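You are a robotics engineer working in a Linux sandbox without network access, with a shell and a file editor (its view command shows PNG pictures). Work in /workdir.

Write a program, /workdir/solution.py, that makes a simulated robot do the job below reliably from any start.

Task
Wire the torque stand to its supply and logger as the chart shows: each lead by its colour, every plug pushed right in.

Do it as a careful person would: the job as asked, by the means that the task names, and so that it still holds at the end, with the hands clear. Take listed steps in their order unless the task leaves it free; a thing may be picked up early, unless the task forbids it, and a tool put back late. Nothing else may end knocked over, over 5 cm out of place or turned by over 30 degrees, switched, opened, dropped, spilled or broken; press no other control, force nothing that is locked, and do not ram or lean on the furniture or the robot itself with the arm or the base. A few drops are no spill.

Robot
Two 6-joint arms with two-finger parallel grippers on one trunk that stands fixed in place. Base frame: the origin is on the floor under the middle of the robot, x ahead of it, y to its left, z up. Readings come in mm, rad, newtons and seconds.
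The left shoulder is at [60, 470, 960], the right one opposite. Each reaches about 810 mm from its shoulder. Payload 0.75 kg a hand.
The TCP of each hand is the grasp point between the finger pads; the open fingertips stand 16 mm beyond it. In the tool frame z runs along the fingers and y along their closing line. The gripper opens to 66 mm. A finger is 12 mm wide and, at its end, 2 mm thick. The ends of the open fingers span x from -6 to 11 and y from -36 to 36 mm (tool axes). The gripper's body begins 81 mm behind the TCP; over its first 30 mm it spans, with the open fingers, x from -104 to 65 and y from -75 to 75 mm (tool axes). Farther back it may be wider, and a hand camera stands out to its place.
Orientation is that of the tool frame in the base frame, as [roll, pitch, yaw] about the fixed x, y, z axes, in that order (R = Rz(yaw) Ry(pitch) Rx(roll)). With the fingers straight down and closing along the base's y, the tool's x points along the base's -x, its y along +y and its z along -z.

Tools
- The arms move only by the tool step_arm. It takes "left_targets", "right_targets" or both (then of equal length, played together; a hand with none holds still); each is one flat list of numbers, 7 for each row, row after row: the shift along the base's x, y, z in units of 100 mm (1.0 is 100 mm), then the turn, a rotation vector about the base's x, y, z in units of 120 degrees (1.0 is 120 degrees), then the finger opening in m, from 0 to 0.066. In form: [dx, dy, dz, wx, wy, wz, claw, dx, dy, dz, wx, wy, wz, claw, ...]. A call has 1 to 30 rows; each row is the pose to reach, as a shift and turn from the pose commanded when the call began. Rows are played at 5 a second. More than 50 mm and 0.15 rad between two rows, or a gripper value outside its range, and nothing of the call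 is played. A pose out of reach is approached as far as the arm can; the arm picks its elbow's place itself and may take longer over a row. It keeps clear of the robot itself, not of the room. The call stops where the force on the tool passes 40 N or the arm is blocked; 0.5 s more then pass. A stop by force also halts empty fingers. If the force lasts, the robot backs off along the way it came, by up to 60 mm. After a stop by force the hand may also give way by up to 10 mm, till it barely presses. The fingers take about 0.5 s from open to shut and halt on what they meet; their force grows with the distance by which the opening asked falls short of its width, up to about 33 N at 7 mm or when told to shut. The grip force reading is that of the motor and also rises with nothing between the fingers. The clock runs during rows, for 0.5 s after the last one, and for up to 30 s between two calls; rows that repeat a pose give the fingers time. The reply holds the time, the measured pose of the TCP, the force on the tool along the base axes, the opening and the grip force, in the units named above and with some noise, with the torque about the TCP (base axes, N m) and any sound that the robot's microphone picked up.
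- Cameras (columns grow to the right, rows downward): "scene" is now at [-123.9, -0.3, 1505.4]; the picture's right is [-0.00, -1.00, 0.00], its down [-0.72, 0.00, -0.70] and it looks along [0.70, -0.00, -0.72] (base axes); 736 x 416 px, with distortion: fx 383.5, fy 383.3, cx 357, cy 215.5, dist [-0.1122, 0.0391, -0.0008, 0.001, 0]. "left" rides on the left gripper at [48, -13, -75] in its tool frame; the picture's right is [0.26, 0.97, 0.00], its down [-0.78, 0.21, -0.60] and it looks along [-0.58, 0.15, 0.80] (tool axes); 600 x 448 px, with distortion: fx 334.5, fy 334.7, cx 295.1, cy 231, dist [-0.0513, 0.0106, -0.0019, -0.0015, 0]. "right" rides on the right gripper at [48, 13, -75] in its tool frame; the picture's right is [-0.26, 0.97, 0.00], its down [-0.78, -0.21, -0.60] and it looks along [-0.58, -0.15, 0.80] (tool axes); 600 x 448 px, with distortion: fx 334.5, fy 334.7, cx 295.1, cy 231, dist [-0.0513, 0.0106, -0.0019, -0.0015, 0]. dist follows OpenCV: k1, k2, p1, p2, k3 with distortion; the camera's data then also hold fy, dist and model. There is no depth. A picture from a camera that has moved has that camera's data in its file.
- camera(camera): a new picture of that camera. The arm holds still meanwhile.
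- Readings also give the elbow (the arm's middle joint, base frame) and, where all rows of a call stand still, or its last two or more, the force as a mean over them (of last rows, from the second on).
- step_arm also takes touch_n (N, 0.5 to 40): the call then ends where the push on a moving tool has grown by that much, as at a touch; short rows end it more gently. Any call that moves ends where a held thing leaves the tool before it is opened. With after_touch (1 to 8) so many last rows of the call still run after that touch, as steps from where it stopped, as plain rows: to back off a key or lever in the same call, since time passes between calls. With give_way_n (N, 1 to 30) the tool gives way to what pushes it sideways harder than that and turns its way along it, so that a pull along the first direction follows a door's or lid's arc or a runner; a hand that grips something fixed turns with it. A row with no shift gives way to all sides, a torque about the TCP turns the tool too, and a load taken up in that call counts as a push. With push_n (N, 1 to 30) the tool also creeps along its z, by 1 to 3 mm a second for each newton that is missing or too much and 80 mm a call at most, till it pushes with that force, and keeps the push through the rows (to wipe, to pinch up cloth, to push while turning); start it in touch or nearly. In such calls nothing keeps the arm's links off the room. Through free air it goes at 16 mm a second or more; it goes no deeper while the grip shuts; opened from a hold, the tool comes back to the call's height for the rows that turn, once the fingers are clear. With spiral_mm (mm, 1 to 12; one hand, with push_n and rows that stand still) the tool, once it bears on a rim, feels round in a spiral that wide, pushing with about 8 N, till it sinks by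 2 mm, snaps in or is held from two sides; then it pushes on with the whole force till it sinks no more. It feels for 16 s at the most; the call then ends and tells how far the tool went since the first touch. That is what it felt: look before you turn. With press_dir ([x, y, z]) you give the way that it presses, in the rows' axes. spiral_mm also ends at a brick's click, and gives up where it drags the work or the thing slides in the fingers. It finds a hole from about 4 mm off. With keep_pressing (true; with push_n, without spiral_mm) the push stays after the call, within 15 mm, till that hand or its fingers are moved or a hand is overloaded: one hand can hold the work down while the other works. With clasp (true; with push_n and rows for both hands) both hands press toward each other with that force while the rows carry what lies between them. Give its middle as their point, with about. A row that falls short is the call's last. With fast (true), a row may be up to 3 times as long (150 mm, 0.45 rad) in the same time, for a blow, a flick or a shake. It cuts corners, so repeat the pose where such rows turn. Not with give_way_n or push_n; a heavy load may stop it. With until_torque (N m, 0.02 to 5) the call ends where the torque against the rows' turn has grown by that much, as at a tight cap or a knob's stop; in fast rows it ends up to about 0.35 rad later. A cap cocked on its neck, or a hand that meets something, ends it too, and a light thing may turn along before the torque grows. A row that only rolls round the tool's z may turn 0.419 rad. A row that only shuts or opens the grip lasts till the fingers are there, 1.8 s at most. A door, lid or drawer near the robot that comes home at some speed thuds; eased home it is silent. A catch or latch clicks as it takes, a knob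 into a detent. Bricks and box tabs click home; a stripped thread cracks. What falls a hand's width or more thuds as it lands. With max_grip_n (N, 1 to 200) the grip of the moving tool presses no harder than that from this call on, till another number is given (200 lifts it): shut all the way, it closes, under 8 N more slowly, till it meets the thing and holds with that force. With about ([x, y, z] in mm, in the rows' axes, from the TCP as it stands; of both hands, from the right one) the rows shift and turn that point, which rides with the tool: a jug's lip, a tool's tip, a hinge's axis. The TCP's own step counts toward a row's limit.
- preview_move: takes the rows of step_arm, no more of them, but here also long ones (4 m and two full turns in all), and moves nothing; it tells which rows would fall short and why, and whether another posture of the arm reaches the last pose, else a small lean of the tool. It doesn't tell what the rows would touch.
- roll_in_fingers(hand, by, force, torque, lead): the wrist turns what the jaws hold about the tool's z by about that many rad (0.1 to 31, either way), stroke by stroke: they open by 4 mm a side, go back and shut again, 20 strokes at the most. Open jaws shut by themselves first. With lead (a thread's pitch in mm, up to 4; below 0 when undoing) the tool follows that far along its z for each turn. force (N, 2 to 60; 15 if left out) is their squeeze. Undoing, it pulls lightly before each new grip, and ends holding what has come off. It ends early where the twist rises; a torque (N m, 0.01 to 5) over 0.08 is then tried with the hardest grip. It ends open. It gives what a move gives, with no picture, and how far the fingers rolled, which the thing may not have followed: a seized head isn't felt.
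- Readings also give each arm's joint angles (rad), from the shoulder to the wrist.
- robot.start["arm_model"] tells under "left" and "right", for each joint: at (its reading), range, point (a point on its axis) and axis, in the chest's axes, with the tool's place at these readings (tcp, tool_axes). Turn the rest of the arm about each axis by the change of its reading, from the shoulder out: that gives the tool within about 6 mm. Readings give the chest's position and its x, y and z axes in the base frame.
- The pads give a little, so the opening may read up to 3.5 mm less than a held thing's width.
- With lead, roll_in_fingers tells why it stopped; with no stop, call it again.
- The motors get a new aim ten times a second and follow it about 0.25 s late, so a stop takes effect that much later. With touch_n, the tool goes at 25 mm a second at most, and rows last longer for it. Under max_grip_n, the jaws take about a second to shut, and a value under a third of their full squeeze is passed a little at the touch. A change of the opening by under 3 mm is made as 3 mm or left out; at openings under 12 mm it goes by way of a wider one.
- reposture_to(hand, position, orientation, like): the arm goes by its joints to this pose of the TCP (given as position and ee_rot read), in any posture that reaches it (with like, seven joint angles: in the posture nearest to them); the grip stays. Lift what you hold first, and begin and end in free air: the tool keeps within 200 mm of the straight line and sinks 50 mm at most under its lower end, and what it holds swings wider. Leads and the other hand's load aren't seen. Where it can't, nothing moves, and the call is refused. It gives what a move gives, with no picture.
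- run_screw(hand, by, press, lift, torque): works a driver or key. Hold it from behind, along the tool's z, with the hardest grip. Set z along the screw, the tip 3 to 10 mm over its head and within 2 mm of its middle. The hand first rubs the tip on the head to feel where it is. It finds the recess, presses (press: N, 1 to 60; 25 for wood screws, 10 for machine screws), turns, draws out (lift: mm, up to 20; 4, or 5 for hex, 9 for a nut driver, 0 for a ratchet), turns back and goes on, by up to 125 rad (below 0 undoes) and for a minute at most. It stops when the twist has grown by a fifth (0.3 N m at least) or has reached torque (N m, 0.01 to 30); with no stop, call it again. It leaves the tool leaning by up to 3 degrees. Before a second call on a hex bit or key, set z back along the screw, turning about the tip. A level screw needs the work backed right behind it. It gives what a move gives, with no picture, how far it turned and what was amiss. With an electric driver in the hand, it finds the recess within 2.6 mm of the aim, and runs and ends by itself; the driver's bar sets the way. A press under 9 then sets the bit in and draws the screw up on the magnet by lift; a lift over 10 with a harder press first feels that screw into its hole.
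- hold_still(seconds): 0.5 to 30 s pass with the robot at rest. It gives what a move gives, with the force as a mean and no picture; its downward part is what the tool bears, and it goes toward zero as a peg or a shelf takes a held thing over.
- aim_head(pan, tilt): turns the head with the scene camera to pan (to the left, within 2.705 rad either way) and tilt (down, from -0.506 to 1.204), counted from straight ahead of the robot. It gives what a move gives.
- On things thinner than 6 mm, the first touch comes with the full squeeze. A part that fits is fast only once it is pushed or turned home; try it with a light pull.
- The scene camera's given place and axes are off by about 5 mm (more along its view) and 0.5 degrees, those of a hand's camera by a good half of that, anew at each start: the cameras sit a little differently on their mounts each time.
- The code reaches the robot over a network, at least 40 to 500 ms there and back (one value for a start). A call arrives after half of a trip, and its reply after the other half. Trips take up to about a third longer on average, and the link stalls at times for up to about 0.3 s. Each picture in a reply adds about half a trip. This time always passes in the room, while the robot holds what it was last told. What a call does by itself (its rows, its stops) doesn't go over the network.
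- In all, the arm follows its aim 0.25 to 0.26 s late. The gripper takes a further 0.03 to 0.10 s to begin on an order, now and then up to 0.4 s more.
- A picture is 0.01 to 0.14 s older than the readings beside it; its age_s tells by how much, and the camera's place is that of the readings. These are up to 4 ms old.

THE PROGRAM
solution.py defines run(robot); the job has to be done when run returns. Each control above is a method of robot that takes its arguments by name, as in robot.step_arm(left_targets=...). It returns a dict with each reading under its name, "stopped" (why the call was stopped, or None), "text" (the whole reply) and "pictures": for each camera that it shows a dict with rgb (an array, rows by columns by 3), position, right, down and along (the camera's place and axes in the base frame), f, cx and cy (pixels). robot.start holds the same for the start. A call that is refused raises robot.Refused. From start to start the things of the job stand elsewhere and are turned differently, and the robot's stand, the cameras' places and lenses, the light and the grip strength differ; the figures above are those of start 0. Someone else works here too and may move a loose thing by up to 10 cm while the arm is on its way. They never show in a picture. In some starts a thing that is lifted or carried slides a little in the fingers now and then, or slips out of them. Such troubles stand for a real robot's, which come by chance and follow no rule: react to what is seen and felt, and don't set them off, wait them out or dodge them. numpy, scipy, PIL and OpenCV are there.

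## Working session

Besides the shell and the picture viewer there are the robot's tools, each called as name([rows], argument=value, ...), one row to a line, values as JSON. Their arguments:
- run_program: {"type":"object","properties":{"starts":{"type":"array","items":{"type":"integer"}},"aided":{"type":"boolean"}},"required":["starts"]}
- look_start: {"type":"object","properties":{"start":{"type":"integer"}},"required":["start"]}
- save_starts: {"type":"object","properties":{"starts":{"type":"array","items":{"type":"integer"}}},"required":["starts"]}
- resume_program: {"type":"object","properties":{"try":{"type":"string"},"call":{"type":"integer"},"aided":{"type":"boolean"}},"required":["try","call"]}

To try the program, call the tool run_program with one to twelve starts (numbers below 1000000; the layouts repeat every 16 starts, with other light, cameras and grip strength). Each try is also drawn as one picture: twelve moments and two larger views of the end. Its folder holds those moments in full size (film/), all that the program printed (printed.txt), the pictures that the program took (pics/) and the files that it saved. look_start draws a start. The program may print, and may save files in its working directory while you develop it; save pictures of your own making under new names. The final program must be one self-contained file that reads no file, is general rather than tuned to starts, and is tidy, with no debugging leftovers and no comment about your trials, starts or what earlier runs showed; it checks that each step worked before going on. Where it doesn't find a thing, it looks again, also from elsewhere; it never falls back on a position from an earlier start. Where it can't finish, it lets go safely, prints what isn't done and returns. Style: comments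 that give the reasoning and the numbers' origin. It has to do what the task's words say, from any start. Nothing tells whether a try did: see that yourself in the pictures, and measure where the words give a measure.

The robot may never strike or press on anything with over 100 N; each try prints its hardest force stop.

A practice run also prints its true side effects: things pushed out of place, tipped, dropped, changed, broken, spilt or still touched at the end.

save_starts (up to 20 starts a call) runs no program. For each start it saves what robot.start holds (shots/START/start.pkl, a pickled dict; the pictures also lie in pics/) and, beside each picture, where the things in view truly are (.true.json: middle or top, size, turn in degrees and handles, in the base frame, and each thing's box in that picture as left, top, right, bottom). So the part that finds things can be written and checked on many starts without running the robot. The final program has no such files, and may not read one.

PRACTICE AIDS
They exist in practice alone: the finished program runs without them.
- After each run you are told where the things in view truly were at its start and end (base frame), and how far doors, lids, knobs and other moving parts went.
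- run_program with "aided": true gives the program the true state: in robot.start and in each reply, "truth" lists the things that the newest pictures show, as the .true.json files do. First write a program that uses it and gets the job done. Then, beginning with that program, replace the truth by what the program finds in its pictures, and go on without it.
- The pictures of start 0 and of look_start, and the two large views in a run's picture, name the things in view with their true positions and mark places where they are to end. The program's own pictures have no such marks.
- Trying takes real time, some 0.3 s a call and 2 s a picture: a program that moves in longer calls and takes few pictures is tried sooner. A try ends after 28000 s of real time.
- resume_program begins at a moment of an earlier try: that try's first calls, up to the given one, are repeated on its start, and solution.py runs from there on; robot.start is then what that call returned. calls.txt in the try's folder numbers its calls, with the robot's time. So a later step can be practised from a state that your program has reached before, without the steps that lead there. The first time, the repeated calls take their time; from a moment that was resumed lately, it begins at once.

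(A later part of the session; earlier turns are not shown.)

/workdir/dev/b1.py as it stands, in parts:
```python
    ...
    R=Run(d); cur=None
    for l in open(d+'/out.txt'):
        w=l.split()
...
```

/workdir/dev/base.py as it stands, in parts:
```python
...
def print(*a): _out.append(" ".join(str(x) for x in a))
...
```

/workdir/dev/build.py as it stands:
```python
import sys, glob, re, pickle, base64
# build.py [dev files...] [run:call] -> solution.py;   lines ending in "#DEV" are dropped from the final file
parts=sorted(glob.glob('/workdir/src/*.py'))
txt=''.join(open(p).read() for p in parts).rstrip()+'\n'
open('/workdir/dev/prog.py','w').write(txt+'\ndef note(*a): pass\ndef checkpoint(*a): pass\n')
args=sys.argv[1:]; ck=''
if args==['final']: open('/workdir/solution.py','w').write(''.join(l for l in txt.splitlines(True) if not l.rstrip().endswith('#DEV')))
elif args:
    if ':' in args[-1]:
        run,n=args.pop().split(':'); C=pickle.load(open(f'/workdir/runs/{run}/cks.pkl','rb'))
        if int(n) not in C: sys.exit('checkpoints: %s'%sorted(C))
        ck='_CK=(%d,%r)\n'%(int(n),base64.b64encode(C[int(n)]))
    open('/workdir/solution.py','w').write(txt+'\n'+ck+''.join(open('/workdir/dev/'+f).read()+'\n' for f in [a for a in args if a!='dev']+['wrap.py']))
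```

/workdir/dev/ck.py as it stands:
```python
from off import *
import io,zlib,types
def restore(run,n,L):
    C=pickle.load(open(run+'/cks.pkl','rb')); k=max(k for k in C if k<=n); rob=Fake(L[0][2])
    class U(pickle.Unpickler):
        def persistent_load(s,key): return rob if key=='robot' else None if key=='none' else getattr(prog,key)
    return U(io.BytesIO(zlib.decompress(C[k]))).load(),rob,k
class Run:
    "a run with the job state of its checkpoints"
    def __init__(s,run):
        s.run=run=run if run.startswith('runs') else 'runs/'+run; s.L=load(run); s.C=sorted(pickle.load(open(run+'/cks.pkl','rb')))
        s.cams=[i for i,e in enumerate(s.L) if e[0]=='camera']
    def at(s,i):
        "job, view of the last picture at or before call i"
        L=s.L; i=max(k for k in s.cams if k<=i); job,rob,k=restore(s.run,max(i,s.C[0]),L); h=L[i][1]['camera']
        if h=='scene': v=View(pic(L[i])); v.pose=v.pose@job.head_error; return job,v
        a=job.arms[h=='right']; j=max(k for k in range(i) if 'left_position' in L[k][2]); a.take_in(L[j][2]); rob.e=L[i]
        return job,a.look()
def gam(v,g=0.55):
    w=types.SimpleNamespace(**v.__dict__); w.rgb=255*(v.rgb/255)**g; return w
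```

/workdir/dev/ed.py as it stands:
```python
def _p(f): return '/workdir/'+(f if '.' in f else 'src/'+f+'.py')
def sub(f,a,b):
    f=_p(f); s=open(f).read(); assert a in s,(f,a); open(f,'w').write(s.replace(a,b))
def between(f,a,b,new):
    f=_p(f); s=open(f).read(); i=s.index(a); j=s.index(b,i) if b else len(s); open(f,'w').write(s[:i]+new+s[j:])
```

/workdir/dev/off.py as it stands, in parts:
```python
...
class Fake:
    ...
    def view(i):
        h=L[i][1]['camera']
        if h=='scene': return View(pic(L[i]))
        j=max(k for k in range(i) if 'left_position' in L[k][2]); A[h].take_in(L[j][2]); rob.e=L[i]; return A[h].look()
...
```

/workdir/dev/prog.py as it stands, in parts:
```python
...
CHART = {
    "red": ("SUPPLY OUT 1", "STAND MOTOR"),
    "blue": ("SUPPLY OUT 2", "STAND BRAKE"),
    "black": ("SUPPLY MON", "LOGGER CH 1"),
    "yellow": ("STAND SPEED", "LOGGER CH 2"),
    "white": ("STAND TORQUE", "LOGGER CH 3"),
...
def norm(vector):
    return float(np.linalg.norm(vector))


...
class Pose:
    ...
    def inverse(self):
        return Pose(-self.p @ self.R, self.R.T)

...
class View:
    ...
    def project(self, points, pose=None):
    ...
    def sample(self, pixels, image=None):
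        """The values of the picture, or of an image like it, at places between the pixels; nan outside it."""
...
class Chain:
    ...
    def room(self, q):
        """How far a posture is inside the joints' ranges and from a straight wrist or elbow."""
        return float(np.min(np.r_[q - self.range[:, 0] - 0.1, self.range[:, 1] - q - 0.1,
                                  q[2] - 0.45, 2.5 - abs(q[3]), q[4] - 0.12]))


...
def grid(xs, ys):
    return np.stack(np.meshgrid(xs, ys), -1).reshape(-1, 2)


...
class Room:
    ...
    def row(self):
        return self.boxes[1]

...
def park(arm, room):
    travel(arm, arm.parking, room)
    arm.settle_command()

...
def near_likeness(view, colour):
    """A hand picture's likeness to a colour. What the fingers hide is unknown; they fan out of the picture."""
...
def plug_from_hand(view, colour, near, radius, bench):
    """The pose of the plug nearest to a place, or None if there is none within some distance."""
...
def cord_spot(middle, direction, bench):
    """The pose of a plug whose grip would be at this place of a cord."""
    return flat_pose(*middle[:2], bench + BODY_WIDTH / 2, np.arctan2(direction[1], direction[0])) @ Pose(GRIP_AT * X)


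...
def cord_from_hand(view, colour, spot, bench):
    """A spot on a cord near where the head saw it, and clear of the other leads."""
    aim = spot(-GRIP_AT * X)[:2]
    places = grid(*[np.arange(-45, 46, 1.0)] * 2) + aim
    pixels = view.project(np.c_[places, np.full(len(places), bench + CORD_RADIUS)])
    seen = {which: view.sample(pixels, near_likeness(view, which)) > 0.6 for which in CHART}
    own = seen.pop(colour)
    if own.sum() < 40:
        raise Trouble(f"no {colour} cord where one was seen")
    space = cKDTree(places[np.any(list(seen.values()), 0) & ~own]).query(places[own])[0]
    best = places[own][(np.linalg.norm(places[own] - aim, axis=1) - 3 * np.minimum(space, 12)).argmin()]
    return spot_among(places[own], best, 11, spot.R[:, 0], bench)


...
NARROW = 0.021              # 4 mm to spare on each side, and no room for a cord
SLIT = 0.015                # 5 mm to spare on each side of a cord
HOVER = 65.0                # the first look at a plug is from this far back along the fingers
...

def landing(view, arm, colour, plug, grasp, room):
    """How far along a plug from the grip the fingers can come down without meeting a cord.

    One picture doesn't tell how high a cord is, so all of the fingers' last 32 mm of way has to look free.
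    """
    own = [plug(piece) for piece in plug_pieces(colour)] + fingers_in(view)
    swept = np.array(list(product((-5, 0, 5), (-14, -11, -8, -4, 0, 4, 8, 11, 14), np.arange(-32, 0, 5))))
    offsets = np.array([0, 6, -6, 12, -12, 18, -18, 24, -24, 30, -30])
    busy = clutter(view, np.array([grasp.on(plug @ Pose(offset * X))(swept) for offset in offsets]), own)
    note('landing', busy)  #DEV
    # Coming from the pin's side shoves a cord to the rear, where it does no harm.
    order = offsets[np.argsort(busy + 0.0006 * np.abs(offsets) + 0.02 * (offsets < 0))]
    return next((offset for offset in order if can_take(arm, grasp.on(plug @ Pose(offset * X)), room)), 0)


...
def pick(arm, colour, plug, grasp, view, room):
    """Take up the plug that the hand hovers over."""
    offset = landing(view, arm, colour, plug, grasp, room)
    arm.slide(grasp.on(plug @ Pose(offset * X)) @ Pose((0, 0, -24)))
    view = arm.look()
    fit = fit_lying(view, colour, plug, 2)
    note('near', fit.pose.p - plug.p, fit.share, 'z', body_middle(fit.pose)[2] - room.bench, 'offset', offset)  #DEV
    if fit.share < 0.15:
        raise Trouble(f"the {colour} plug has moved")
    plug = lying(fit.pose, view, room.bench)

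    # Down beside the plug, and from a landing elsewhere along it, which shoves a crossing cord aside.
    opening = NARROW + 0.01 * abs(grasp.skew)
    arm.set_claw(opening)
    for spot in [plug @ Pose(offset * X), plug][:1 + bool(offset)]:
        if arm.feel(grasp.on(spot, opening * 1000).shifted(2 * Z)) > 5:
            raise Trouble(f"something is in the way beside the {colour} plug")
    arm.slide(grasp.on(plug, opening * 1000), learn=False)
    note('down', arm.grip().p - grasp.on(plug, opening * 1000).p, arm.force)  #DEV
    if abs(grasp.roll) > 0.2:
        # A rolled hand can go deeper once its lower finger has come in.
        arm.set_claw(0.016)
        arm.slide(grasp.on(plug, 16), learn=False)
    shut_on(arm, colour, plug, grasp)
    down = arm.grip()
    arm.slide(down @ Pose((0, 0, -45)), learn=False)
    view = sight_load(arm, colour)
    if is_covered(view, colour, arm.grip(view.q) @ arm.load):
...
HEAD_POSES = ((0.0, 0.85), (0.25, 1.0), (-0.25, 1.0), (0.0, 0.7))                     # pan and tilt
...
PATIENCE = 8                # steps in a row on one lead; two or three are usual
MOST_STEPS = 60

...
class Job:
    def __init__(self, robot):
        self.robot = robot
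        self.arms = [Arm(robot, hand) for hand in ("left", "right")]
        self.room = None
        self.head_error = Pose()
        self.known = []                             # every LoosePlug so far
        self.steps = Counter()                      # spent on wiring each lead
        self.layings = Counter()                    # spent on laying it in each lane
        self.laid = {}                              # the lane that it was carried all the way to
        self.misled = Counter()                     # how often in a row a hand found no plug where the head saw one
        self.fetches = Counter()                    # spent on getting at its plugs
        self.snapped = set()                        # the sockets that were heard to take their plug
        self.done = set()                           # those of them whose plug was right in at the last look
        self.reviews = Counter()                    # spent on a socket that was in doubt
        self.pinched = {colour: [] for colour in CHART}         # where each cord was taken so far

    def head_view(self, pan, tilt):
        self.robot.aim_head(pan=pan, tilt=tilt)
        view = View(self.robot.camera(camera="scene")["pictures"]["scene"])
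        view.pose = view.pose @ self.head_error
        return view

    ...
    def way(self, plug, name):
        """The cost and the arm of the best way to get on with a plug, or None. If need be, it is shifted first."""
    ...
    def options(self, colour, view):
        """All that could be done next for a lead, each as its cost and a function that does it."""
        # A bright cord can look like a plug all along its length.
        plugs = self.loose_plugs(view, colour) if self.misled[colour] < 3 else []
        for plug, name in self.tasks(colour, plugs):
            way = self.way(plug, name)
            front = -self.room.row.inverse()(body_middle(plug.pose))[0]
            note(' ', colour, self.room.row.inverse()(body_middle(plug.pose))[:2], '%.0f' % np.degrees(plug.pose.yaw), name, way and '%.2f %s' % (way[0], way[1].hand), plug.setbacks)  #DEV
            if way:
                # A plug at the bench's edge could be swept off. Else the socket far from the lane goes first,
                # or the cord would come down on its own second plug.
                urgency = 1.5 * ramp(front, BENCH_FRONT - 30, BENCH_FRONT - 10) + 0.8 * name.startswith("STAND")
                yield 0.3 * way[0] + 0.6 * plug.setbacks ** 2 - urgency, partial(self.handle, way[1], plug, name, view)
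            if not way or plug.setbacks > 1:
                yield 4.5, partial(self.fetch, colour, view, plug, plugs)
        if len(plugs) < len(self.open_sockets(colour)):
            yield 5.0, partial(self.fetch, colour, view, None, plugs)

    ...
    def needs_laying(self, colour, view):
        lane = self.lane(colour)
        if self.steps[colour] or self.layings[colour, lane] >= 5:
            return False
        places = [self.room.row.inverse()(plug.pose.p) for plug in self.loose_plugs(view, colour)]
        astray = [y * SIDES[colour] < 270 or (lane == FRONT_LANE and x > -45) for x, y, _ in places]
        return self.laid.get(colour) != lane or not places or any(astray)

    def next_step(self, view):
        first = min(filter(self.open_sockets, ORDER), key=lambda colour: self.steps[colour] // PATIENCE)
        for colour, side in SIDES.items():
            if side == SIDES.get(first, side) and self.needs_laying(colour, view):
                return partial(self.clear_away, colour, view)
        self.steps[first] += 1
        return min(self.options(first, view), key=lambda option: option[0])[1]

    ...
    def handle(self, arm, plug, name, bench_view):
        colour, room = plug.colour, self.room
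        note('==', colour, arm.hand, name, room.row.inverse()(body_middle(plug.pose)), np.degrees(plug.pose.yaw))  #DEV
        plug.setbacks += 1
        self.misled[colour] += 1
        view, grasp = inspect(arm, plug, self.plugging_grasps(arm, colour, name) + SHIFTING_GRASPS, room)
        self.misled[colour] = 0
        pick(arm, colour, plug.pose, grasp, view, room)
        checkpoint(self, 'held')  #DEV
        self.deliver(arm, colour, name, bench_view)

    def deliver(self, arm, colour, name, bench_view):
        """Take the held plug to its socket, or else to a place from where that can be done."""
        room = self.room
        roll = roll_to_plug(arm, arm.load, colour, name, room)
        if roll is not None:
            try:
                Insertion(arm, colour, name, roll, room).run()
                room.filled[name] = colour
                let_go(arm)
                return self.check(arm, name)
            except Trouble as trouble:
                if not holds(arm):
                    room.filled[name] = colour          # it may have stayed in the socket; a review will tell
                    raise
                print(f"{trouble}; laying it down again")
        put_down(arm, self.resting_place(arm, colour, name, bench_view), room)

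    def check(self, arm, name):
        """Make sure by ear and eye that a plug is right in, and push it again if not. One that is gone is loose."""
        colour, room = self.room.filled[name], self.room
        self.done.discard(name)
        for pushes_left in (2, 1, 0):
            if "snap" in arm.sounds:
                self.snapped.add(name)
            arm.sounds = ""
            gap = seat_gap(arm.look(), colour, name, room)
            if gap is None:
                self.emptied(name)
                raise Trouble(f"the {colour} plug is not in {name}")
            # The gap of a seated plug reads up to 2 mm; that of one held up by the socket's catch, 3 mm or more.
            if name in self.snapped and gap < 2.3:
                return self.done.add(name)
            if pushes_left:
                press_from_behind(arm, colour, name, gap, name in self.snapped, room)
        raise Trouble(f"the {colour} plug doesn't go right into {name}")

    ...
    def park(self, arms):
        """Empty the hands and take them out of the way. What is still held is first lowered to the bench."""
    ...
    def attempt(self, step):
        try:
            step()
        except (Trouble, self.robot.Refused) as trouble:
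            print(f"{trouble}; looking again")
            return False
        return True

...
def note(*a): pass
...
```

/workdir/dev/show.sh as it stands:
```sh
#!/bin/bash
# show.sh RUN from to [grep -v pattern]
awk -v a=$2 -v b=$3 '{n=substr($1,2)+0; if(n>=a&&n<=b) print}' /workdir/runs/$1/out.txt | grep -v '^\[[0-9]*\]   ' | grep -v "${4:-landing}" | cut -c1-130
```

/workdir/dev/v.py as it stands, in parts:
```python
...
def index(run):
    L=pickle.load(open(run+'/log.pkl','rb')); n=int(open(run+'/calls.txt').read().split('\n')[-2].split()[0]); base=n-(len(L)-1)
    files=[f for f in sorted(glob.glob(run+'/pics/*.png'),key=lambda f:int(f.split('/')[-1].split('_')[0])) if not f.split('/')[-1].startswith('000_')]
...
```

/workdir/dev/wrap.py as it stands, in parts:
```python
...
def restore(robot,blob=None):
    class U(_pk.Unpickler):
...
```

```bash
cd /workdir; cat > /tmp/e.py <<'E'
from ed import *
sub('90_job','''        for pushes_left in (2, 1, 0):
''','''        # A seated plug's gap reads under 1.5 mm, rarely up to 2; that of one held up by the socket's catch, 3 or more.
        for pushes_left, limit in ((2, 1.5), (1, 2.3), (0, 2.3)):
''')
sub('90_job','''            # The gap of a seated plug reads up to 2 mm; that of one held up by the socket's catch, 3 mm or more.
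            if name in self.snapped and gap < 2.3:''','''            if name in self.snapped and gap < limit:''')
E
cd dev; PYTHONPATH=$PYTHONPATH:. python3 /tmp/e.py; cd ..; dev/show.sh 044_start165 169 300 "step|marks|landing" | cut -c1-110; dev/show.sh 044_start171 147 280 "step|marks|landing|press" | cut -c1-110;  dev/show.sh 044_start170 263 400 "step|marks|landing" | cut -c1-110
```

```text
[169] == black right LOGGER CH 1 [-165.    -8.     6.5] -30.00
[171] hover [-0.24 -0.14  0.  ] 0.03 (0.38, 0.0, 0.0, False)
[171] landing [0. 0. 0. 0. 0. 0. 0. 0. 0. 0. 0.]
[173] near [-0.27 -0.17 -0.13] 0.66 z 6.39 offset 0
[176] down [-0.07 -0.27 -0.35] [0.67 1.49 1.55]
[177] shut 11.70
[179] load [0.42 0.4  0.46] [ 0.41 -0.17 -0.  ] 0.50  11.70
[181] load [0.17 0.15 0.18] [-0.51 -0.13 -0.71] 0.34  11.70
[183] load [-0.11 -0.11 -0.06] [-0.32 -0.22 -0.46] 0.48  11.70
[183] marks [0.07 0.06] [-0.07  0.1 ]
[184] step -13 [-13.17   6.84   0.15] [-4.6  -2.4   1.15]
[185] step -8.50 [-8.43  5.89 -0.9 ] [-4.56 -2.45  0.98]
[186] step -4 [-3.79  6.   -0.37] [-5.07 -2.33  0.57]
[187] step 1.20 [-0.25  5.25 -0.65] [-6.77 -2.92  1.68]
[188] press 7 [-0.16  5.32 -0.7 ] [-11.14  -1.91   0.84] 11.70
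[188] RANGE -0.36
[191] step -13 [-12.32  -0.15   0.44] [ 5.32  3.36 -2.42]
[192] step -8.50 [-8.59 -0.58  0.57] [-4.25 -2.08  0.73]
[193] step -4 [-4.68 -0.45  0.1 ] [-4.52 -2.8   1.14]
[194] step 1.20 [ 0.23 -0.01 -0.77] [-6.01 -2.82  1.07]
[195] press 7 [ 0.43 -0.41 -1.13] [-9.15  0.23 -1.14] 11.70
[195] MISS [0. 0.] [-0.41 -1.13]
[198] step -13 [-12.73   0.46   0.84] [-3.55 -1.86  0.78]
[199] step -8.50 [-9.1  -0.19  0.37] [-4.57 -2.64  0.96]
[200] step -4 [-4.37 -0.32  0.54] [-4.83 -2.59  0.95]
[201] step 1.20 [ 0.05 -0.73  0.37] [-6.6  -2.61  1.07]
[202] press 7 [ 0.14 -0.6   0.18] [-13.44  -1.8    1.82] 11.70
[202] MISS [0.  0.5] [-0.6   0.18]
[205] step -13 [-13.25   0.02   0.57] [-3.84 -2.65  1.45]
[206] step -8.50 [-7.73  0.    0.09] [-4.74 -2.36  1.03]
[207] step -4 [-3.57  1.02  0.46] [-5.04 -2.67  1.14]
[208] step 1.20 [ 0.04  0.95 -0.01] [-6.14 -2.83  1.37]
[209] press 7 [ 0.03  0.94 -0.14] [-8.87 -0.03  1.98] 11.70
[209] MISS [0.5  0.75] [ 0.94 -0.14]
[212] step -13 [-13.64  -0.28   1.52] [-3.08 -1.67  1.09]
[213] step -8.50 [-8.8   0.14  1.96] [-4.73 -3.15  1.26]
[214] step -4 [-4.27 -0.01  2.14] [-4.79 -2.74  0.87]
[215] step 1.20 [0.15 0.73 2.11] [-7.84 -3.48  2.9 ]
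[216] press 7 [0.24 0.78 2.01] [-12.83  -0.98   1.86] 11.70
[216] MISS [0.   1.75] [0.78 2.01]
[219] step -13 [-12.54  -0.68   2.34] [ 2.66  2.   -0.59]
[220] step -8.50 [-8.81 -1.74  0.78] [-4.7  -2.13  1.22]
[221] step -4 [-4.04  0.09  2.14] [-5.17 -2.55  0.8 ]
[222] step 1.20 [0.17 0.18 1.23] [-6.94 -2.8   1.48]
[223] press 7 [0.15 0.21 1.1 ] [-10.77  -1.22   0.31] 11.70
[223] MISS [-0.5  1.5] [0.21 1.1 ]
[226] load [-0.01 -0.07  0.06] [ 0.27 -0.18  0.13] 0.48  11.70
[228] load [-0.07 -0.05  0.01] [-0.08 -0.26 -0.04] 0.49  11.70
[228] marks [-0.03  0.35] [-0.16  0.41]
[229] step -13 [-12.4    5.91  -0.07] [-4.68 -2.74  0.93]
[230] step -8.50 [-7.65  6.11  0.01] [-4.91 -2.81  0.8 ]
[231] step -4 [-4.26  5.8   0.16] [-5.03 -2.86  0.74]
[232] step 1.20 [-0.15  5.85 -0.84] [-7.   -2.85  1.55]
[233] press 7 [-0.16  5.72 -1.02] [-9.62  0.78  0.91] 11.70
[233] RANGE -0.36
[236] step -13 [-12.83  -0.3    1.1 ] [ 5.02  3.9  -2.46]
[237] step -8.50 [-8.06  0.12  0.41] [-4.38 -2.42  1.27]
[238] step -4 [-3.78  0.29 -0.65] [-4.8  -2.69  0.84]
[239] step 1.20 [ 0.47  0.7  -1.23] [-6.04 -2.19  1.86]
[240] press 7 [ 0.65  0.24 -1.75] [-9.65 -0.25 -0.65] 11.70
[241] press 11 [ 0.65  0.29 -1.95] [-12.25  -0.35  -1.35] 11.70
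[242] press 14 [ 0.75  0.29 -2.07] [-14.88  -0.86  -1.74] 11.70
[242] MISS [0. 0.] [ 0.24 -1.75]
[245] step -13 [-11.99   0.47   1.72] [-0.49 -0.72 -3.27]
[246] step -8.50 [-8.98 -0.24 -0.55] [-4.84 -2.41  0.95]
[247] step -4 [-4.24  0.2  -0.33] [-4.74 -2.65  0.74]
[248] step 1.20 [ 0.19 -0.26 -0.41] [-5.74 -2.7   1.15]
[249] press 7 [ 0.35 -0.44 -0.47] [-12.78  -2.01   2.13] 11.70
[249] MISS [0.   0.25] [-0.44 -0.47]
[252] step -13 [-12.63  -0.54   0.9 ] [-1.02  0.1  -2.63]
[253] step -8.50 [-9.58  0.1   0.77] [-3.99 -2.18  1.13]
[254] step -4 [-4.32  0.63  1.22] [-4.87 -2.59  0.92]
[255] step 1.20 [-0.05  0.23  1.49] [-7.37 -2.44  2.09]
[256] press 7 [0.05 0.35 1.07] [-11.32  -0.8    3.51] 11.70
[256] MISS [0.25 1.  ] [0.35 1.07]
[259] step -13 [-12.82   1.71   0.37] [-4.08 -2.38  1.27]
[260] step -8.50 [-8.81  0.54 -0.57] [-5.03 -2.17  1.1 ]
[261] step -4 [-3.87  1.04 -0.27] [-4.84 -2.55  1.17]
[262] step 1.20 [ 0.19  0.53 -0.15] [-5.07 -2.63  1.17]
[263] press 7 [ 0.37  0.66 -0.34] [-12.21  -3.09   1.42] 11.70
[263] MISS [ 1.   -0.25] [ 0.66 -0.34]
[266] step -13 [-13.91  -0.71   0.83] [-2.77 -1.75 -0.28]
[267] step -8.50 [-8.87 -0.26  1.4 ] [-4.83 -2.68  0.74]
[268] step -4 [-4.63 -0.46  1.35] [-4.94 -2.33  0.85]
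[269] step 1.20 [ 0.58 -0.65  1.62] [-6.92 -3.16  1.95]
[270] press 7 [ 0.77 -0.58  1.6 ] [-13.89  -2.2    2.4 ] 11.70
[271] press 11 [ 0.86 -0.45  1.55] [-17.13  -2.14   3.26] 11.70
[272] press 14 [ 0.96 -0.55  1.43] [-19.2   -1.97   5.95] 11.70
[272] MISS [-0.75  1.5 ] [-0.58  1.6 ]
[274] PRINT the black plug doesn't go into LOGGER CH 1; laying it down again
[274] rest at [ -62.  -200.     6.5] 0.62 0.00
[281] TEXT heard: thud
[284] == black right LOGGER CH 1 [ -79.  -246.     6.5] -72.00
[286] hover [4.42 2.15 0.  ] -1.59 (0.38, 0.0, 0.0, False)
[286] landing [0. 0. 0. 0. 0. 0. 0. 0. 0. 0. 0.]
[288] near [ 0.11  0.24 -0.25] 0.75 z 6.27 offset 0
[291] down [0.21 0.51 0.21] [1.21 1.47 1.67]
[292] shut 11.70
[294] load [0.08 0.28 0.08] [ 0.24 -0.08  0.06] 0.40  11.70
[296] load [-0.01  0.19 -0.03] [ 0.05 -0.06 -0.11] 0.34  11.70
[298] load [ 0.04  0.04 -0.01] [ 0.02  0.13 -0.34] 0.49  11.70
[298] marks [0.22 0.25] [0.07 0.36]
[299] step -13 [-12.47   6.85   0.02] [-4.26 -2.51  0.97]
[300] step -8.50 [-9.96  4.08 -1.52] [-4.42 -2.55  1.15]
[147] == black right LOGGER CH 1 [-107.   156.     6.5] 90.00
[149] hover [ 0.3  -0.25  0.  ] 5.91 (0.48, -0.3, 0.2, False)
[151] hover [ 1.69 -0.97  0.  ] 0.19 (0.58, -0.3, 0.0, False)
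[151] landing [0. 0. 0. 0. 0. 0. 0. 0. 0. 0. 0.]
[153] near [-0.26 -0.67 -1.19] 0.39 z 5.31 offset 0
[156] down [ 0.26 -0.37  0.58] [-3.81 -9.1   1.82]
[159] shut 12.60
[161] load [ 0.17  1.31 -0.02] [0.21 0.04 0.49] 0.30  12.60
[164] load [0.29 1.27 0.18] [-0.33  0.17  1.17] 0.33  12.60
[166] slid? 0.25 0.40
[166] load [2.92 1.54 2.18] [ 6.59 -5.18  1.51] 0.40 SLID 12.60
[166] marks [-0.05  0.  ]
[167] step -13 [-13.43   5.95   0.12] [-2.88 -3.99  1.18]
[168] step -8.50 [-8.8   6.64  0.53] [-3.25 -3.41  1.61]
[169] step -4 [-5.53  7.19 -0.24] [-3.24 -3.44  1.69]
[170] step 1.20 [ 1.62  7.26 -0.7 ] [-3.22 -3.63  1.19]
[171] press 7 [ 2.28  6.97 -0.18] [-10.41  -2.64   1.67] 12.60
[172] press 7 [ 2.39  6.96 -0.24] [-13.85  -3.71   4.13] 12.60
[172] RANGE 2.19
[175] step -13 [-12.06   1.72   0.17] [ 2.91  4.91 -2.76]
[176] step -8.50 [-7.92  1.2  -0.89] [-2.93 -3.45  1.36]
[177] step -4 [-2.98 -0.45  0.41] [-3.06 -3.46  1.81]
[178] step 1.20 [ 0.11 -0.09 -1.32] [-6.48 -3.9   2.39]
[179] press 7 [ 0.28 -0.13 -1.38] [-10.29  -1.08   1.44] 12.60
[179] MISS [0. 0.] [-0.13 -1.38]
[182] step -13 [-12.36  -1.09   2.32] [-3.27 -3.06  1.25]
[183] step -8.50 [-8.86 -0.48  1.52] [-3.21 -3.23  1.91]
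[184] step -4 [-4.26 -0.22  1.23] [-3.1  -3.56  1.28]
[185] step 1.20 [-0.02  0.41 -0.59] [-6.59 -3.12  1.86]
[186] press 7 [ 0.08  0.41 -0.59] [-11.66  -1.59   1.53] 12.60
[186] MISS [0.  0.5] [ 0.41 -0.59]
[189] step -13 [-12.01   2.77   1.84] [-2.64 -2.91  1.29]
[190] step -8.50 [-7.74 -0.58  1.78] [-3.12 -3.66  1.33]
[191] step -4 [-2.5   0.21  0.85] [-3.54 -3.87  1.12]
[192] step 1.20 [-0.14  0.25 -0.55] [-5.51 -4.33  1.39]
[193] press 7 [-0.04  0.25 -0.55] [-10.56  -0.8    0.86] 12.60
[193] MISS [0. 1.] [ 0.25 -0.55]
[196] step -13 [-11.49  -0.3    1.65] [-0.73 -0.29 -2.72]
[197] step -8.50 [-9.24  0.33  0.38] [-2.9  -3.17  1.7 ]
[198] step -4 [-4.55 -0.87 -0.22] [-3.12 -3.17  1.82]
[199] step 1.20 [-0.01 -0.57 -0.48] [-4.12 -3.7   1.3 ]
[200] press 7 [ 0.06 -0.47 -0.65] [-9.57 -2.5   1.14] 12.60
[200] MISS [0.   1.25] [-0.47 -0.65]
[203] step -13 [-12.99  -0.46   0.95] [ 1.65  3.97 -2.61]
[204] step -8.50 [-8.7  -0.59  1.14] [-2.81 -3.14  1.72]
[205] step -4 [-2.9   0.35  2.22] [-3.39 -3.91  1.17]
[206] step 1.20 [ 0.01 -0.67  1.25] [-5.33 -3.5   2.57]
[207] press 7 [ 0.09 -0.37  1.12] [-8.96 -1.77  0.7 ] 12.60
[207] MISS [0.   1.25] [-0.37  1.12]
[210] load [-0.24  1.63 -1.02] [0.05 0.11 0.64] 0.35  12.60
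[212] slid? 0.25 0.38
[212] load [2.34 2.13 1.88] [ 3.23 -5.37  1.41] 0.38 SLID 12.60
[212] marks [ 0.18 -0.34] [-0.12 -0.09] [-0.03 -0.22]
[213] step -13 [-14.19   6.8    0.17] [-3.34 -4.32  0.88]
[214] step -8.50 [-8.83  6.5  -0.97] [-3.42 -4.29  0.58]
[215] step -4 [-4.63  6.07 -0.77] [-3.36 -4.18  0.84]
[216] step 1.20 [ 1.07  6.44 -0.38] [-3.88 -4.45  0.9 ]
[217] press 7 [ 2.56  6.49 -0.42] [-9.82 -4.07  1.97] 12.60
[218] press 7 [ 2.54  6.57 -0.4 ] [-10.33  -3.98   0.88] 12.60
[218] RANGE 2.34
[221] step -13 [-12.36   1.63  -0.03] [ 2.97  4.5  -2.39]
[222] step -8.50 [-8.39 -0.1  -0.09] [-2.98 -3.97  0.89]
[223] step -4 [-4.17  0.3  -0.23] [-3.55 -3.69  1.5 ]
[224] step 1.20 [ 0.22  1.22 -0.64] [-5.43 -4.12  1.69]
[225] press 7 [ 0.32  1.2  -0.66] [-8.22  0.17  0.46] 12.60
[225] MISS [0. 0.] [ 1.2  -0.66]
[228] step -13 [-12.39  -1.29   0.39] [-1.79 -1.16  1.17]
[229] step -8.50 [-8.69 -1.83  0.5 ] [-3.77 -3.62  1.44]
[230] step -4 [-3.45 -0.3   0.02] [-3.61 -3.75  1.46]
[231] step 1.20 [ 0.45 -0.39 -0.28] [-4.28 -3.95  1.74]
[232] press 7 [ 0.62 -0.42 -0.44] [-11.94  -2.86   1.9 ] 12.60
[233] press 11 [ 0.6  -0.41 -0.5 ] [-14.63  -2.49   1.92] 12.60
[234] press 14 [ 0.71 -0.38 -0.5 ] [-16.44  -2.64   2.07] 12.40
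[234] MISS [-0.25  0.25] [-0.42 -0.44]
[237] step -13 [-11.44  -1.36   1.13] [-2.63 -3.31  0.9 ]
[238] step -8.50 [-8.07  0.16  1.25] [-3.75 -4.11  1.09]
[239] step -4 [-3.77  1.18  1.45] [-3.59 -4.25  0.99]
[240] step 1.20 [0.2  0.98 1.39] [-4.14 -4.22  1.25]
[241] press 7 [0.22 0.49 1.66] [-8.07 -1.81  0.64] 12.40
[241] MISS [0.   1.25] [0.49 1.66]
[244] step -13 [-14.42   2.31   2.7 ] [-1.26 -0.66  1.54]
[245] step -8.50 [-10.66  -0.32  -1.11] [-3.09 -3.9   1.14]
[246] step -4 [-5.55 -2.65  0.19] [-3.64 -4.05  1.27]
[247] step 1.20 [ 0.25 -1.15  0.02] [-4.37 -3.8   1.09]
[248] press 7 [ 0.41 -1.24 -0.  ] [-10.87  -3.12   0.61] 12.40
[248] MISS [-0.25  0.75] [-1.24 -0.  ]
[251] step -13 [-12.16  -1.59  -2.85] [-3.06 -3.89  1.16]
[252] step -8.50 [-7.76  0.02 -2.31] [-3.78 -4.04  1.08]
[253] step -4 [-3.85  0.59 -2.11] [-3.55 -4.09  1.16]
[254] step 1.20 [-0.56 -1.1  -2.7 ] [-3.36 -3.6   1.39]
[255] press 7 [ 0.34 -0.95 -2.41] [-7.15 -1.06  0.54] 12.40
[256] press 7 [ 0.34 -0.95 -2.41] [-6.82 -0.38  1.66] 12.40
[256] MISS [ 0. -2.] [-0.95 -2.41]
[258] PRINT the black plug doesn't go into LOGGER CH 1; laying it down again
[258] rest at [ -62.  -200.     6.5] 0.22 0.00
[268] == black right LOGGER CH 1 [ -79.  -198.     6.5] -12.00
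[270] hover [5.15 3.68 0.  ] 0.71 (0.38, 0.0, 0.0, False)
[270] landing [0. 0. 0. 0. 0. 0. 0. 0. 0. 0. 0.]
[272] near [-0.21 -0.13 -0.17] 0.65 z 6.35 offset 0
[275] down [0.76 0.18 0.48] [-1.14 -0.85  2.22]
[276] shut 11.80
[278] load [0.35 0.74 0.26] [0.2  0.08 0.74] 0.37  11.80
[280] load [0.32 0.59 0.23] [0.2  0.02 0.04] 0.37  11.80
[263] == blue left SUPPLY OUT 2 [-53.  340.    6.5] 48.00
[265] hover [-8.39 -1.28  0.  ] 2.25 (0.48, 0.0, 0.0, False)
[265] landing [0. 0. 0. 0. 0. 0. 0. 0. 0. 0. 0.]
[267] near [-0.36  0.08  0.17] 1.00 z 6.89 offset 0
[270] down [-1.    0.12  0.21] [-3.87  2.17  2.65]
[271] shut 11.90
[273] load [-0.12  0.39 -0.21] [-0.46  0.42  0.29] 0.91  11.90
[275] slid? 0.33 0.96
[275] load [-0.75  0.17  1.91] [  4.14 -17.8    0.62] 0.96 SLID 11.90
[277] load [-0.01  0.27 -0.01] [-0.52  0.04  0.25] 0.91  11.90
[277] marks [0.21 0.37] [0.31 0.43] [0.31 0.41]
[278] step -13 [-14.46  -5.49  -0.01] [-4.8   2.81  0.6 ]
[279] step -8.50 [-9.41 -6.35 -0.33] [-5.09  2.53  0.67]
[280] step -4 [-4.06 -6.45 -0.63] [-4.81  2.52  0.56]
[281] step 1.20 [ 0.11 -5.87  0.07] [-5.96  2.38  0.68]
[282] press 7 [ 0.25 -5.8   0.06] [-10.2    0.77   0.94] 11.90
[282] RANGE 0.05
[285] step -13 [-11.12  -0.64   3.12] [ 5.31 -3.33 -2.56]
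[286] step -8.50 [-8.02 -0.52  1.05] [-4.75  2.61  0.34]
[287] step -4 [-3.1   1.12 -0.2 ] [-4.97  2.53  0.85]
[288] step 1.20 [-0.07  0.86 -0.63] [-5.26  2.55  0.87]
[289] press 7 [ 0.25  1.48 -0.69] [-7.99  1.03 -0.09] 11.90
[289] MISS [0. 0.] [ 1.48 -0.69]
[292] step -13 [-14.84   0.89  -1.54] [-4.45  2.85  0.4 ]
[293] step -8.50 [-7.75  0.32 -1.39] [-5.04  2.45  0.91]
[294] step -4 [-3.29 -0.03 -1.69] [-5.36  2.51  0.76]
[295] step 1.20 [ 0.34  0.41 -0.83] [-6.22  2.58  0.63]
[296] press 7 [ 0.9   0.95 -1.03] [-7.63  0.05 -0.33] 11.90
[297] press 7 [ 0.9   0.93 -1.03] [-9.51  0.99 -0.11] 11.90
[298] press 11 [ 1.    0.93 -1.03] [-12.54   1.07  -1.43] 11.90
[299] press 14 [ 1.38  0.67 -1.14] [-16.23   0.66  -1.44] 11.90
[299] MISS [-0.25  0.  ] [ 0.93 -1.03]
[302] step -13 [-11.89  -1.18   1.33] [-4.2   2.6   0.52]
[303] step -8.50 [-8.7  -1.59  0.17] [-5.01  2.23  1.03]
[304] step -4 [-4.14 -0.54 -0.83] [-4.65  2.32  0.58]
[305] step 1.20 [-0.07  0.21 -0.24] [-5.23  2.09  0.81]
[306] press 7 [ 0.31  1.06 -0.14] [-9.99  1.01 -1.01] 11.90
[306] MISS [-0.25  0.25] [ 1.06 -0.14]
[309] step -13 [-12.8   -0.78   0.32] [-3.44  2.72  0.06]
[310] step -8.50 [-9.4  -1.26  0.26] [-4.85  2.32  0.92]
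[311] step -4 [-4.52 -0.97  1.19] [-5.3   2.39  0.56]
[312] step 1.20 [0.41 0.01 0.36] [-5.84  2.38  1.29]
[313] press 7 [0.42 0.21 0.46] [-9.42  1.04 -0.76] 11.90
[313] MISS [-0.25  0.5 ] [0.21 0.46]
[316] step -13 [-11.9    0.66  -1.06] [-4.53  2.87  0.44]
[317] step -8.50 [-8.06 -0.19 -1.4 ] [-5.19  2.41  0.84]
[318] step -4 [-3.98 -0.15 -0.77] [-5.05  2.21  0.74]
[319] step 1.20 [ 0.58 -0.92 -1.3 ] [-6.28  2.64  1.7 ]
[320] press 7 [ 1.76 -0.3  -1.4 ] [-8.49 -0.01  0.24] 11.90
[321] press 7 [ 1.76 -0.3  -1.4 ] [-7.8   0.36  0.61] 11.90
[322] press 11 [ 2.04 -0.28 -1.61] [-12.05   0.28   0.7 ] 11.90
[323] press 14 [ 3.53 -0.2  -2.  ] [-13.22  -0.32  -1.75] 11.90
[324] press 17 [ 3.92 -0.11 -2.01] [-19.9    0.74  -1.76] 11.90
[325] press 20 [ 3.89 -0.05 -2.04] [-21.42  -0.55  -3.01] 11.90
[326] press 23 [ 4.09 -0.11 -2.14] [-24.39  -0.24  -1.37] 11.90
[327] STOPPED stopped in row 5 (left hand): the force on the tool passed its limit at 40 N (the readings are f
[327] press 26 [ 0.31 -0.4  -3.81] [-1.7 -1.1  3.6] 11.90 [0.17 3.27 0.15]
[327] MISS [-0.75 -1.  ] [-0.3 -1.4]
[330] load [0.2  0.38 0.19] [ 0.19 -0.08  0.52] 0.86  11.90
[332] load [-0.23  0.35 -0.17] [ 0.11  0.04 -0.01] 0.94  11.90
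[332] marks [0.26 0.24] [0.3  0.29] [0.34 0.26]
[333] step -13 [-14.16  -4.93  -1.37] [-4.86  2.44  0.88]
[334] step -8.50 [-9.89 -5.33 -1.69] [-5.16  2.53  0.63]
[335] step -4 [-4.26 -5.72 -0.73] [-5.25  2.28  0.73]
[336] step 1.20 [ 0.01 -6.49 -0.58] [-5.32  2.    1.19]
[337] press 7 [ 0.02 -6.34 -0.58] [-9.74 -0.02 -0.52] 11.90
[337] RANGE -0.18
[340] step -13 [-14.45   0.81  -1.97] [ 5.31 -3.33 -2.75]
[341] step -8.50 [-9.37  0.07 -1.05] [-4.77  2.14  0.66]
[342] step -4 [-4.04  0.51 -0.88] [-5.21  2.54  0.51]
[343] step 1.20 [ 0.32 -0.35  0.01] [-5.52  2.41  0.53]
[344] press 7 [ 1.05 -0.48 -0.16] [-10.36   2.43   0.05] 11.90
[345] press 7 [ 1.12 -0.47 -0.19] [-12.1    2.64  -0.22] 11.90
[346] press 11 [ 1.28 -0.37 -0.42] [-13.87   1.61  -0.43] 11.90
[347] press 14 [ 1.3  -0.29 -0.41] [-15.27  -0.04  -2.85] 11.90
[347] MISS [0. 0.] [-0.47 -0.19]
[350] step -13 [-11.6   -0.24   2.28] [ 4.78 -2.77 -2.31]
[351] step -8.50 [-5.62 -1.65  3.01] [-4.44  1.83  1.02]
[352] step -4 [-3.26 -0.96  1.2 ] [-4.84  2.54  0.7 ]
[353] step 1.20 [0.5  0.25 0.68] [-6.88  2.21  1.35]
[354] press 7 [0.49 0.37 0.67] [-9.89  1.26 -0.88] 11.90
[354] MISS [0.25 1.  ] [0.37 0.67]
[357] step -13 [-12.4   -0.22  -1.13] [-3.73  2.58  1.48]
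[358] step -8.50 [-8.84  0.28 -1.92] [-4.98  2.61  0.48]
[359] step -4 [-4.58  1.34 -1.21] [-5.17  2.28  1.  ]
[360] step 1.20 [-0.03 -0.13 -1.46] [-5.52  2.39  0.82]
[361] press 7 [ 1.59  0.62 -1.13] [-6.98  0.2  -0.76] 11.90
[362] press 7 [ 1.55  0.71 -1.16] [-8.92  0.95  0.81] 11.90
[363] press 11 [ 1.91  0.72 -1.41] [-14.49   0.81   0.01] 11.90
[364] press 14 [ 2.    0.63 -1.42] [-15.04   0.3   -0.25] 11.90
[365] press 17 [ 2.47  0.61 -1.42] [-18.19   0.1   -1.73] 11.90
[366] press 20 [ 2.47  0.61 -1.42] [-18.42  -0.71  -2.54] 11.90
[367] press 23 [ 2.62  0.79 -1.37] [-20.88  -2.17  -3.06] 11.90
[368] STOPPED stopped in row 6 (left hand): the force on the tool passed its limit at 40 N (the readings are f
[368] press 26 [-0.88 -0.11 -1.91] [-0.9 -0.6  2.5] 11.90 [0.17 4.04 0.6 ]
[368] MISS [ 0.25 -1.5 ] [ 0.71 -1.16]
[371] step -13 [-13.13   0.86  -0.54] [ 5.26 -2.61 -2.36]
[372] step -8.50 [-9.6   1.71  1.64] [-5.03  2.22  0.31]
[373] step -4 [-4.12  0.41  1.55] [-5.02  2.21  0.71]
[374] step 1.20 [-0.03 -0.09  1.14] [-5.31  2.15  1.06]
[375] press 7 [0.87 0.45 1.64] [-7.03  0.61 -0.9 ] 11.90
[376] press 7 [0.97 0.55 1.54] [-9.35  1.22  0.89] 11.90
[377] press 11 [1.36 0.77 1.17] [-12.16   0.78   0.66] 11.90
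[378] press 14 [2.06 0.55 0.16] [-16.55  -0.71  -0.58] 11.90
[379] press 17 [2.16 0.55 0.16] [-17.13  -2.32  -1.47] 11.90
[380] press 20 [3.76 0.25 0.26] [-21.94  -0.1   -3.09] 11.90
[381] press 23 [3.97 0.24 0.26] [-26.99   1.14  -0.91] 11.90
[382] STOPPED stopped in row 5 (left hand): the force on the tool passed its limit at 40 N (the readings are f
[382] press 26 [ 0.21 -0.19 -0.89] [-1.1 -0.1  2.6] 11.90 [0.43 3.29 0.58]
[382] MISS [-0.25  2.  ] [0.55 1.54]
[385] step -13 [-14.21  -0.02  -4.27] [ 5.37 -2.41 -2.71]
[386] step -8.50 [-10.41   0.25  -3.22] [-4.52  2.    0.35]
[387] step -4 [-5.66  0.74 -3.32] [-5.24  2.62  0.73]
[388] step 1.20 [ 0.99  0.63 -3.62] [-5.85  2.68  0.73]
[389] press 7 [ 1.03  0.85 -3.69] [-11.58   1.13   0.47] 11.90
[390] press 11 [ 1.1   0.86 -3.7 ] [-14.87   1.27   1.44] 11.90
[391] press 14 [ 1.2   0.88 -3.7 ] [-17.8    1.17   1.05] 11.90
[391] MISS [-0.5 -2. ] [ 0.85 -3.69]
[393] PRINT the blue plug doesn't go into SUPPLY OUT 2; laying it down again
[393] rest at [-62.  250.    6.5] -0.09 0.00
```

```bash
cd /workdir; python3 dev/v.py 044_start165 2.2 4 220,170,160,170 179 181 183 298 044_start171 161 164 166 282; python3 -c "
import cv2,numpy as np
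a=cv2.imread('tmp/a.png'); cv2.imwrite('tmp/a.png',(255*(a/255.)**0.55).astype(np.uint8))"
```

```text
(no output)
```

View /workdir/tmp/a.png

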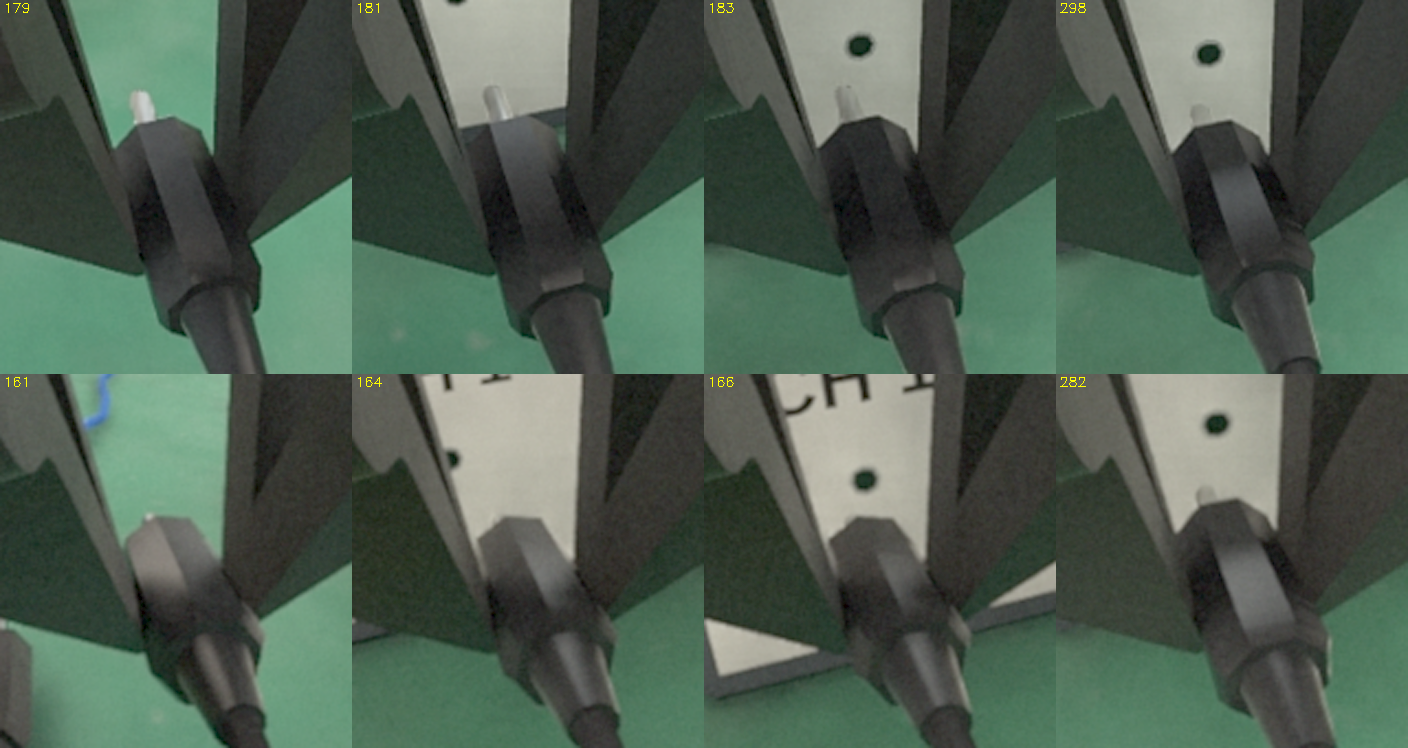

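```bash
cd /workdir; cat > /tmp/e.py <<'E'
from ed import *
sub('85_hand','''def landing(''','''def lies_by_its_mate(view, colour, plug):
    """Whether the lead's other plug lies so close that a finger would land on its flat top."""
    top, chance = np.c_[grid(np.arange(-19, -6, 3), (10, 12, 14, 16)), np.full(20, 6.0)], near_likeness(view, colour)
    return any(np.mean(view.sample(view.project(plug(top * [1, side, 1])), chance) > 0.6) > 0.6 for side in (1, -1))


def landing(''')
sub('85_hand','''    offset = landing(view, arm, colour, plug, grasp, room)
''','''    paired = lies_by_its_mate(view, colour, plug)
    paired and note('PAIRED')  #DEV
    offset = 0 if paired else landing(view, arm, colour, plug, grasp, room)
''')
sub('85_hand','opening = NARROW + 0.01','opening = (WEDGING if paired else NARROW) + 0.01')
sub('85_hand','if abs(grasp.roll) > 0.2:','if abs(grasp.roll) > 0.2 and not paired:')
sub('80_plan','''SLIT = 0.015 ''','''WEDGING = 0.0135            # a finger comes down in the groove between two plugs that touch, and parts them
SLIT = 0.015 ''')
sub('75_cords','''    best = places[own][(np.linalg.norm(places[own] - aim, axis=1) - 3 * np.minimum(space, 12)).argmin()]''','''    # At the height of a plug, the open fingers' backs are 16 mm from the cord.
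    best = places[own][(np.linalg.norm(places[own] - aim, axis=1) - 3 * np.minimum(space, 17)).argmin()]''')
sub('90_job','self.layings[colour, lane] >= 5','self.layings[colour, lane] >= PATIENCE')
sub('90_job','MOST_STEPS = 60','MOST_STEPS = 80             # four times as many as a smooth job has')
sub('90_job','''        self.fetches = Counter()  ''','''        self.fumbles = Counter()                    # how often in a row it found one but didn't get it
        self.fetches = Counter()  ''')
sub('90_job','''            way = self.way(plug, name)
''','''            way, setbacks = self.way(plug, name), max(plug.setbacks, self.fumbles[colour])
''')
sub('90_job','0.6 * plug.setbacks ** 2','0.6 * setbacks ** 2')
sub('90_job','if not way or plug.setbacks > 1:','if not way or setbacks > 1:')
sub('90_job','''        pick(arm, colour, plug.pose, grasp, view, room)
''','''        self.fumbles[colour] += 1
        pick(arm, colour, plug.pose, grasp, view, room)
        self.fumbles[colour] = 0
''')
sub('90_job','''        room = self.room
        self.misled[colour] = 0
''','''        room = self.room
        self.misled[colour] = self.fumbles[colour] = 0
''')
E
cd dev; PYTHONPATH=$PYTHONPATH:. python3 /tmp/e.py; cd ..; python3 dev/build.py; cat > dev/pa.py <<'E'
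from ck import *
import glob,re
from prog import *
n=0
for d in sorted(glob.glob('runs/044*')):
    R=Run(d); cur=None
    for l in open(d+'/out.txt'):
        w=l.split()
        if len(w)>3 and w[1]=='==':
            cur=None
            if w[2] in CHART: cur=w[2]; pos=np.array(l[l.index('[',3)+1:l.rindex(']')].split(),float)
        if len(w)>1 and w[1]=='hover' and cur:
            i=int(w[0][1:-1]); job,v=R.at(i); p=plug_from_hand(v,cur,job.room.row(pos),30,job.room.bench); n+=1
            if p is not None and lies_by_its_mate(v,cur,p): print(d,i,cur)
print(n)
R=Run('044_start162')
for i,pos,yaw in ((97,(-13,458,2),38.5),(108,(-27,436,2),63.7),(119,(3,468,2),20),(130,(19,430,2),72)):
    job,v=R.at(i); s=cord_spot(job.room.row(pos),(np.cos(np.radians(yaw)),np.sin(np.radians(yaw))),job.room.bench)
    s2=cord_from_hand(v,'blue',s,job.room.bench); print(job.room.row.inverse()(s2(-13*X)).round(),np.degrees(s2.yaw).round(), v.project(s2(-13*X)).round())
E
PYTHONPATH=$PYTHONPATH:dev python3 dev/pa.py
```

```text
runs/044_start162 486 red
runs/044_start163 423 red
runs/044_start164 333 yellow
runs/044_start164 404 yellow
146
[-15. 450.   6.] 29.0 [290. 110.]
[-36. 411.   6.] 78.0 [319.  51.]
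[ -4. 458.   6.] 13.0 [296. 106.]
[ 21. 423.   6.] 77.0 [299. 107.]
```

```bash
cd /workdir; sed -i 's/ - 3 \* np.minimum(space, 17))/ - 7 * np.minimum(space, 16))/' src/75_cords.py; python3 dev/build.py; sed -i 's/^for d in sorted(glob.glob(.runs.044.*/for d in []:/' dev/pa.py; PYTHONPATH=$PYTHONPATH:dev python3 dev/pa.py;  cat > dev/a.py <<'E'
def run(robot):
    job=restore(robot); job.fumbles=Counter()
    for k in range(2):
        view=job.head_view(*HEAD_POSES[0]); job.attempt(job.next_step(view)); job.park(job.arms)
E
python3 dev/build.py a.py 044_start164:329
```

```text
0
[-23. 440.   6.] 65.0 [291.  79.]
[-35. 412.   6.] 76.0 [319.  54.]
[ -4. 458.   6.] 13.0 [296. 106.]
[ 20. 420.   6.] 77.0 [301.  99.]
```

resume_program(try="044_start164", call=329)

```text
start 164: the program ran to its end; ended at 846 s after 81 calls; force stops 0; side effects: none; picture: runs/045_start164/film.png
truly, at the start (base frame, mm): red lead middle [331.0, 461.0, 743.0]; red plug middle [319.0, 329.0, 746.0], turned 3.0 degrees; red plug middle [356.0, 331.0, 746.0], turned 3.0 degrees; blue lead middle [429.0, 393.0, 743.0]; blue plug middle [405.0, 258.0, 746.0], turned -2.0 degrees; blue plug middle [443.0, 256.0, 746.0], turned -2.0 degrees; black lead middle [362.0, 72.0, 742.0]; black plug middle [310.0, 231.0, 746.0], turned 12.0 degrees; black plug middle [348.0, 239.0, 746.0], turned 12.0 degrees; yellow lead middle [442.0, -258.0, 743.0]; yellow plug middle [388.0, -148.0, 746.0], turned 31.0 degrees; yellow plug middle [420.0, -128.0, 746.0], turned 31.0 degrees; white lead middle [340.0, -354.0, 743.0]; white plug middle [322.0, -221.0, 746.0], turned 0.0 degrees; white plug middle [360.0, -221.0, 746.0], turned 0.0 degrees
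truly, at the end (base frame, mm): red lead middle [549.0, 586.0, 743.0]; red plug middle [430.0, 513.0, 746.0], turned -48.0 degrees; red plug middle [491.0, 467.0, 746.0], turned -42.0 degrees; blue lead middle [338.0, 193.0, 759.0]; blue plug middle [460.0, 77.0, 782.0], turned 90.0 degrees; blue plug middle [460.0, 310.0, 782.0], turned 90.0 degrees; black lead middle [397.0, 53.0, 759.0]; black plug middle [462.0, 250.0, 782.0], turned -89.0 degrees; black plug middle [462.0, -150.0, 782.0], turned -90.0 degrees; yellow lead middle [344.0, -114.0, 761.0]; yellow plug middle [462.0, -31.0, 782.0], turned -90.0 degrees; yellow plug middle [462.0, -210.0, 782.0], turned -90.0 degrees; white lead middle [563.0, -493.0, 743.0]; white plug middle [444.0, -418.0, 746.0], turned 43.0 degrees; white plug middle [510.0, -367.0, 746.0], turned 40.0 degrees
```

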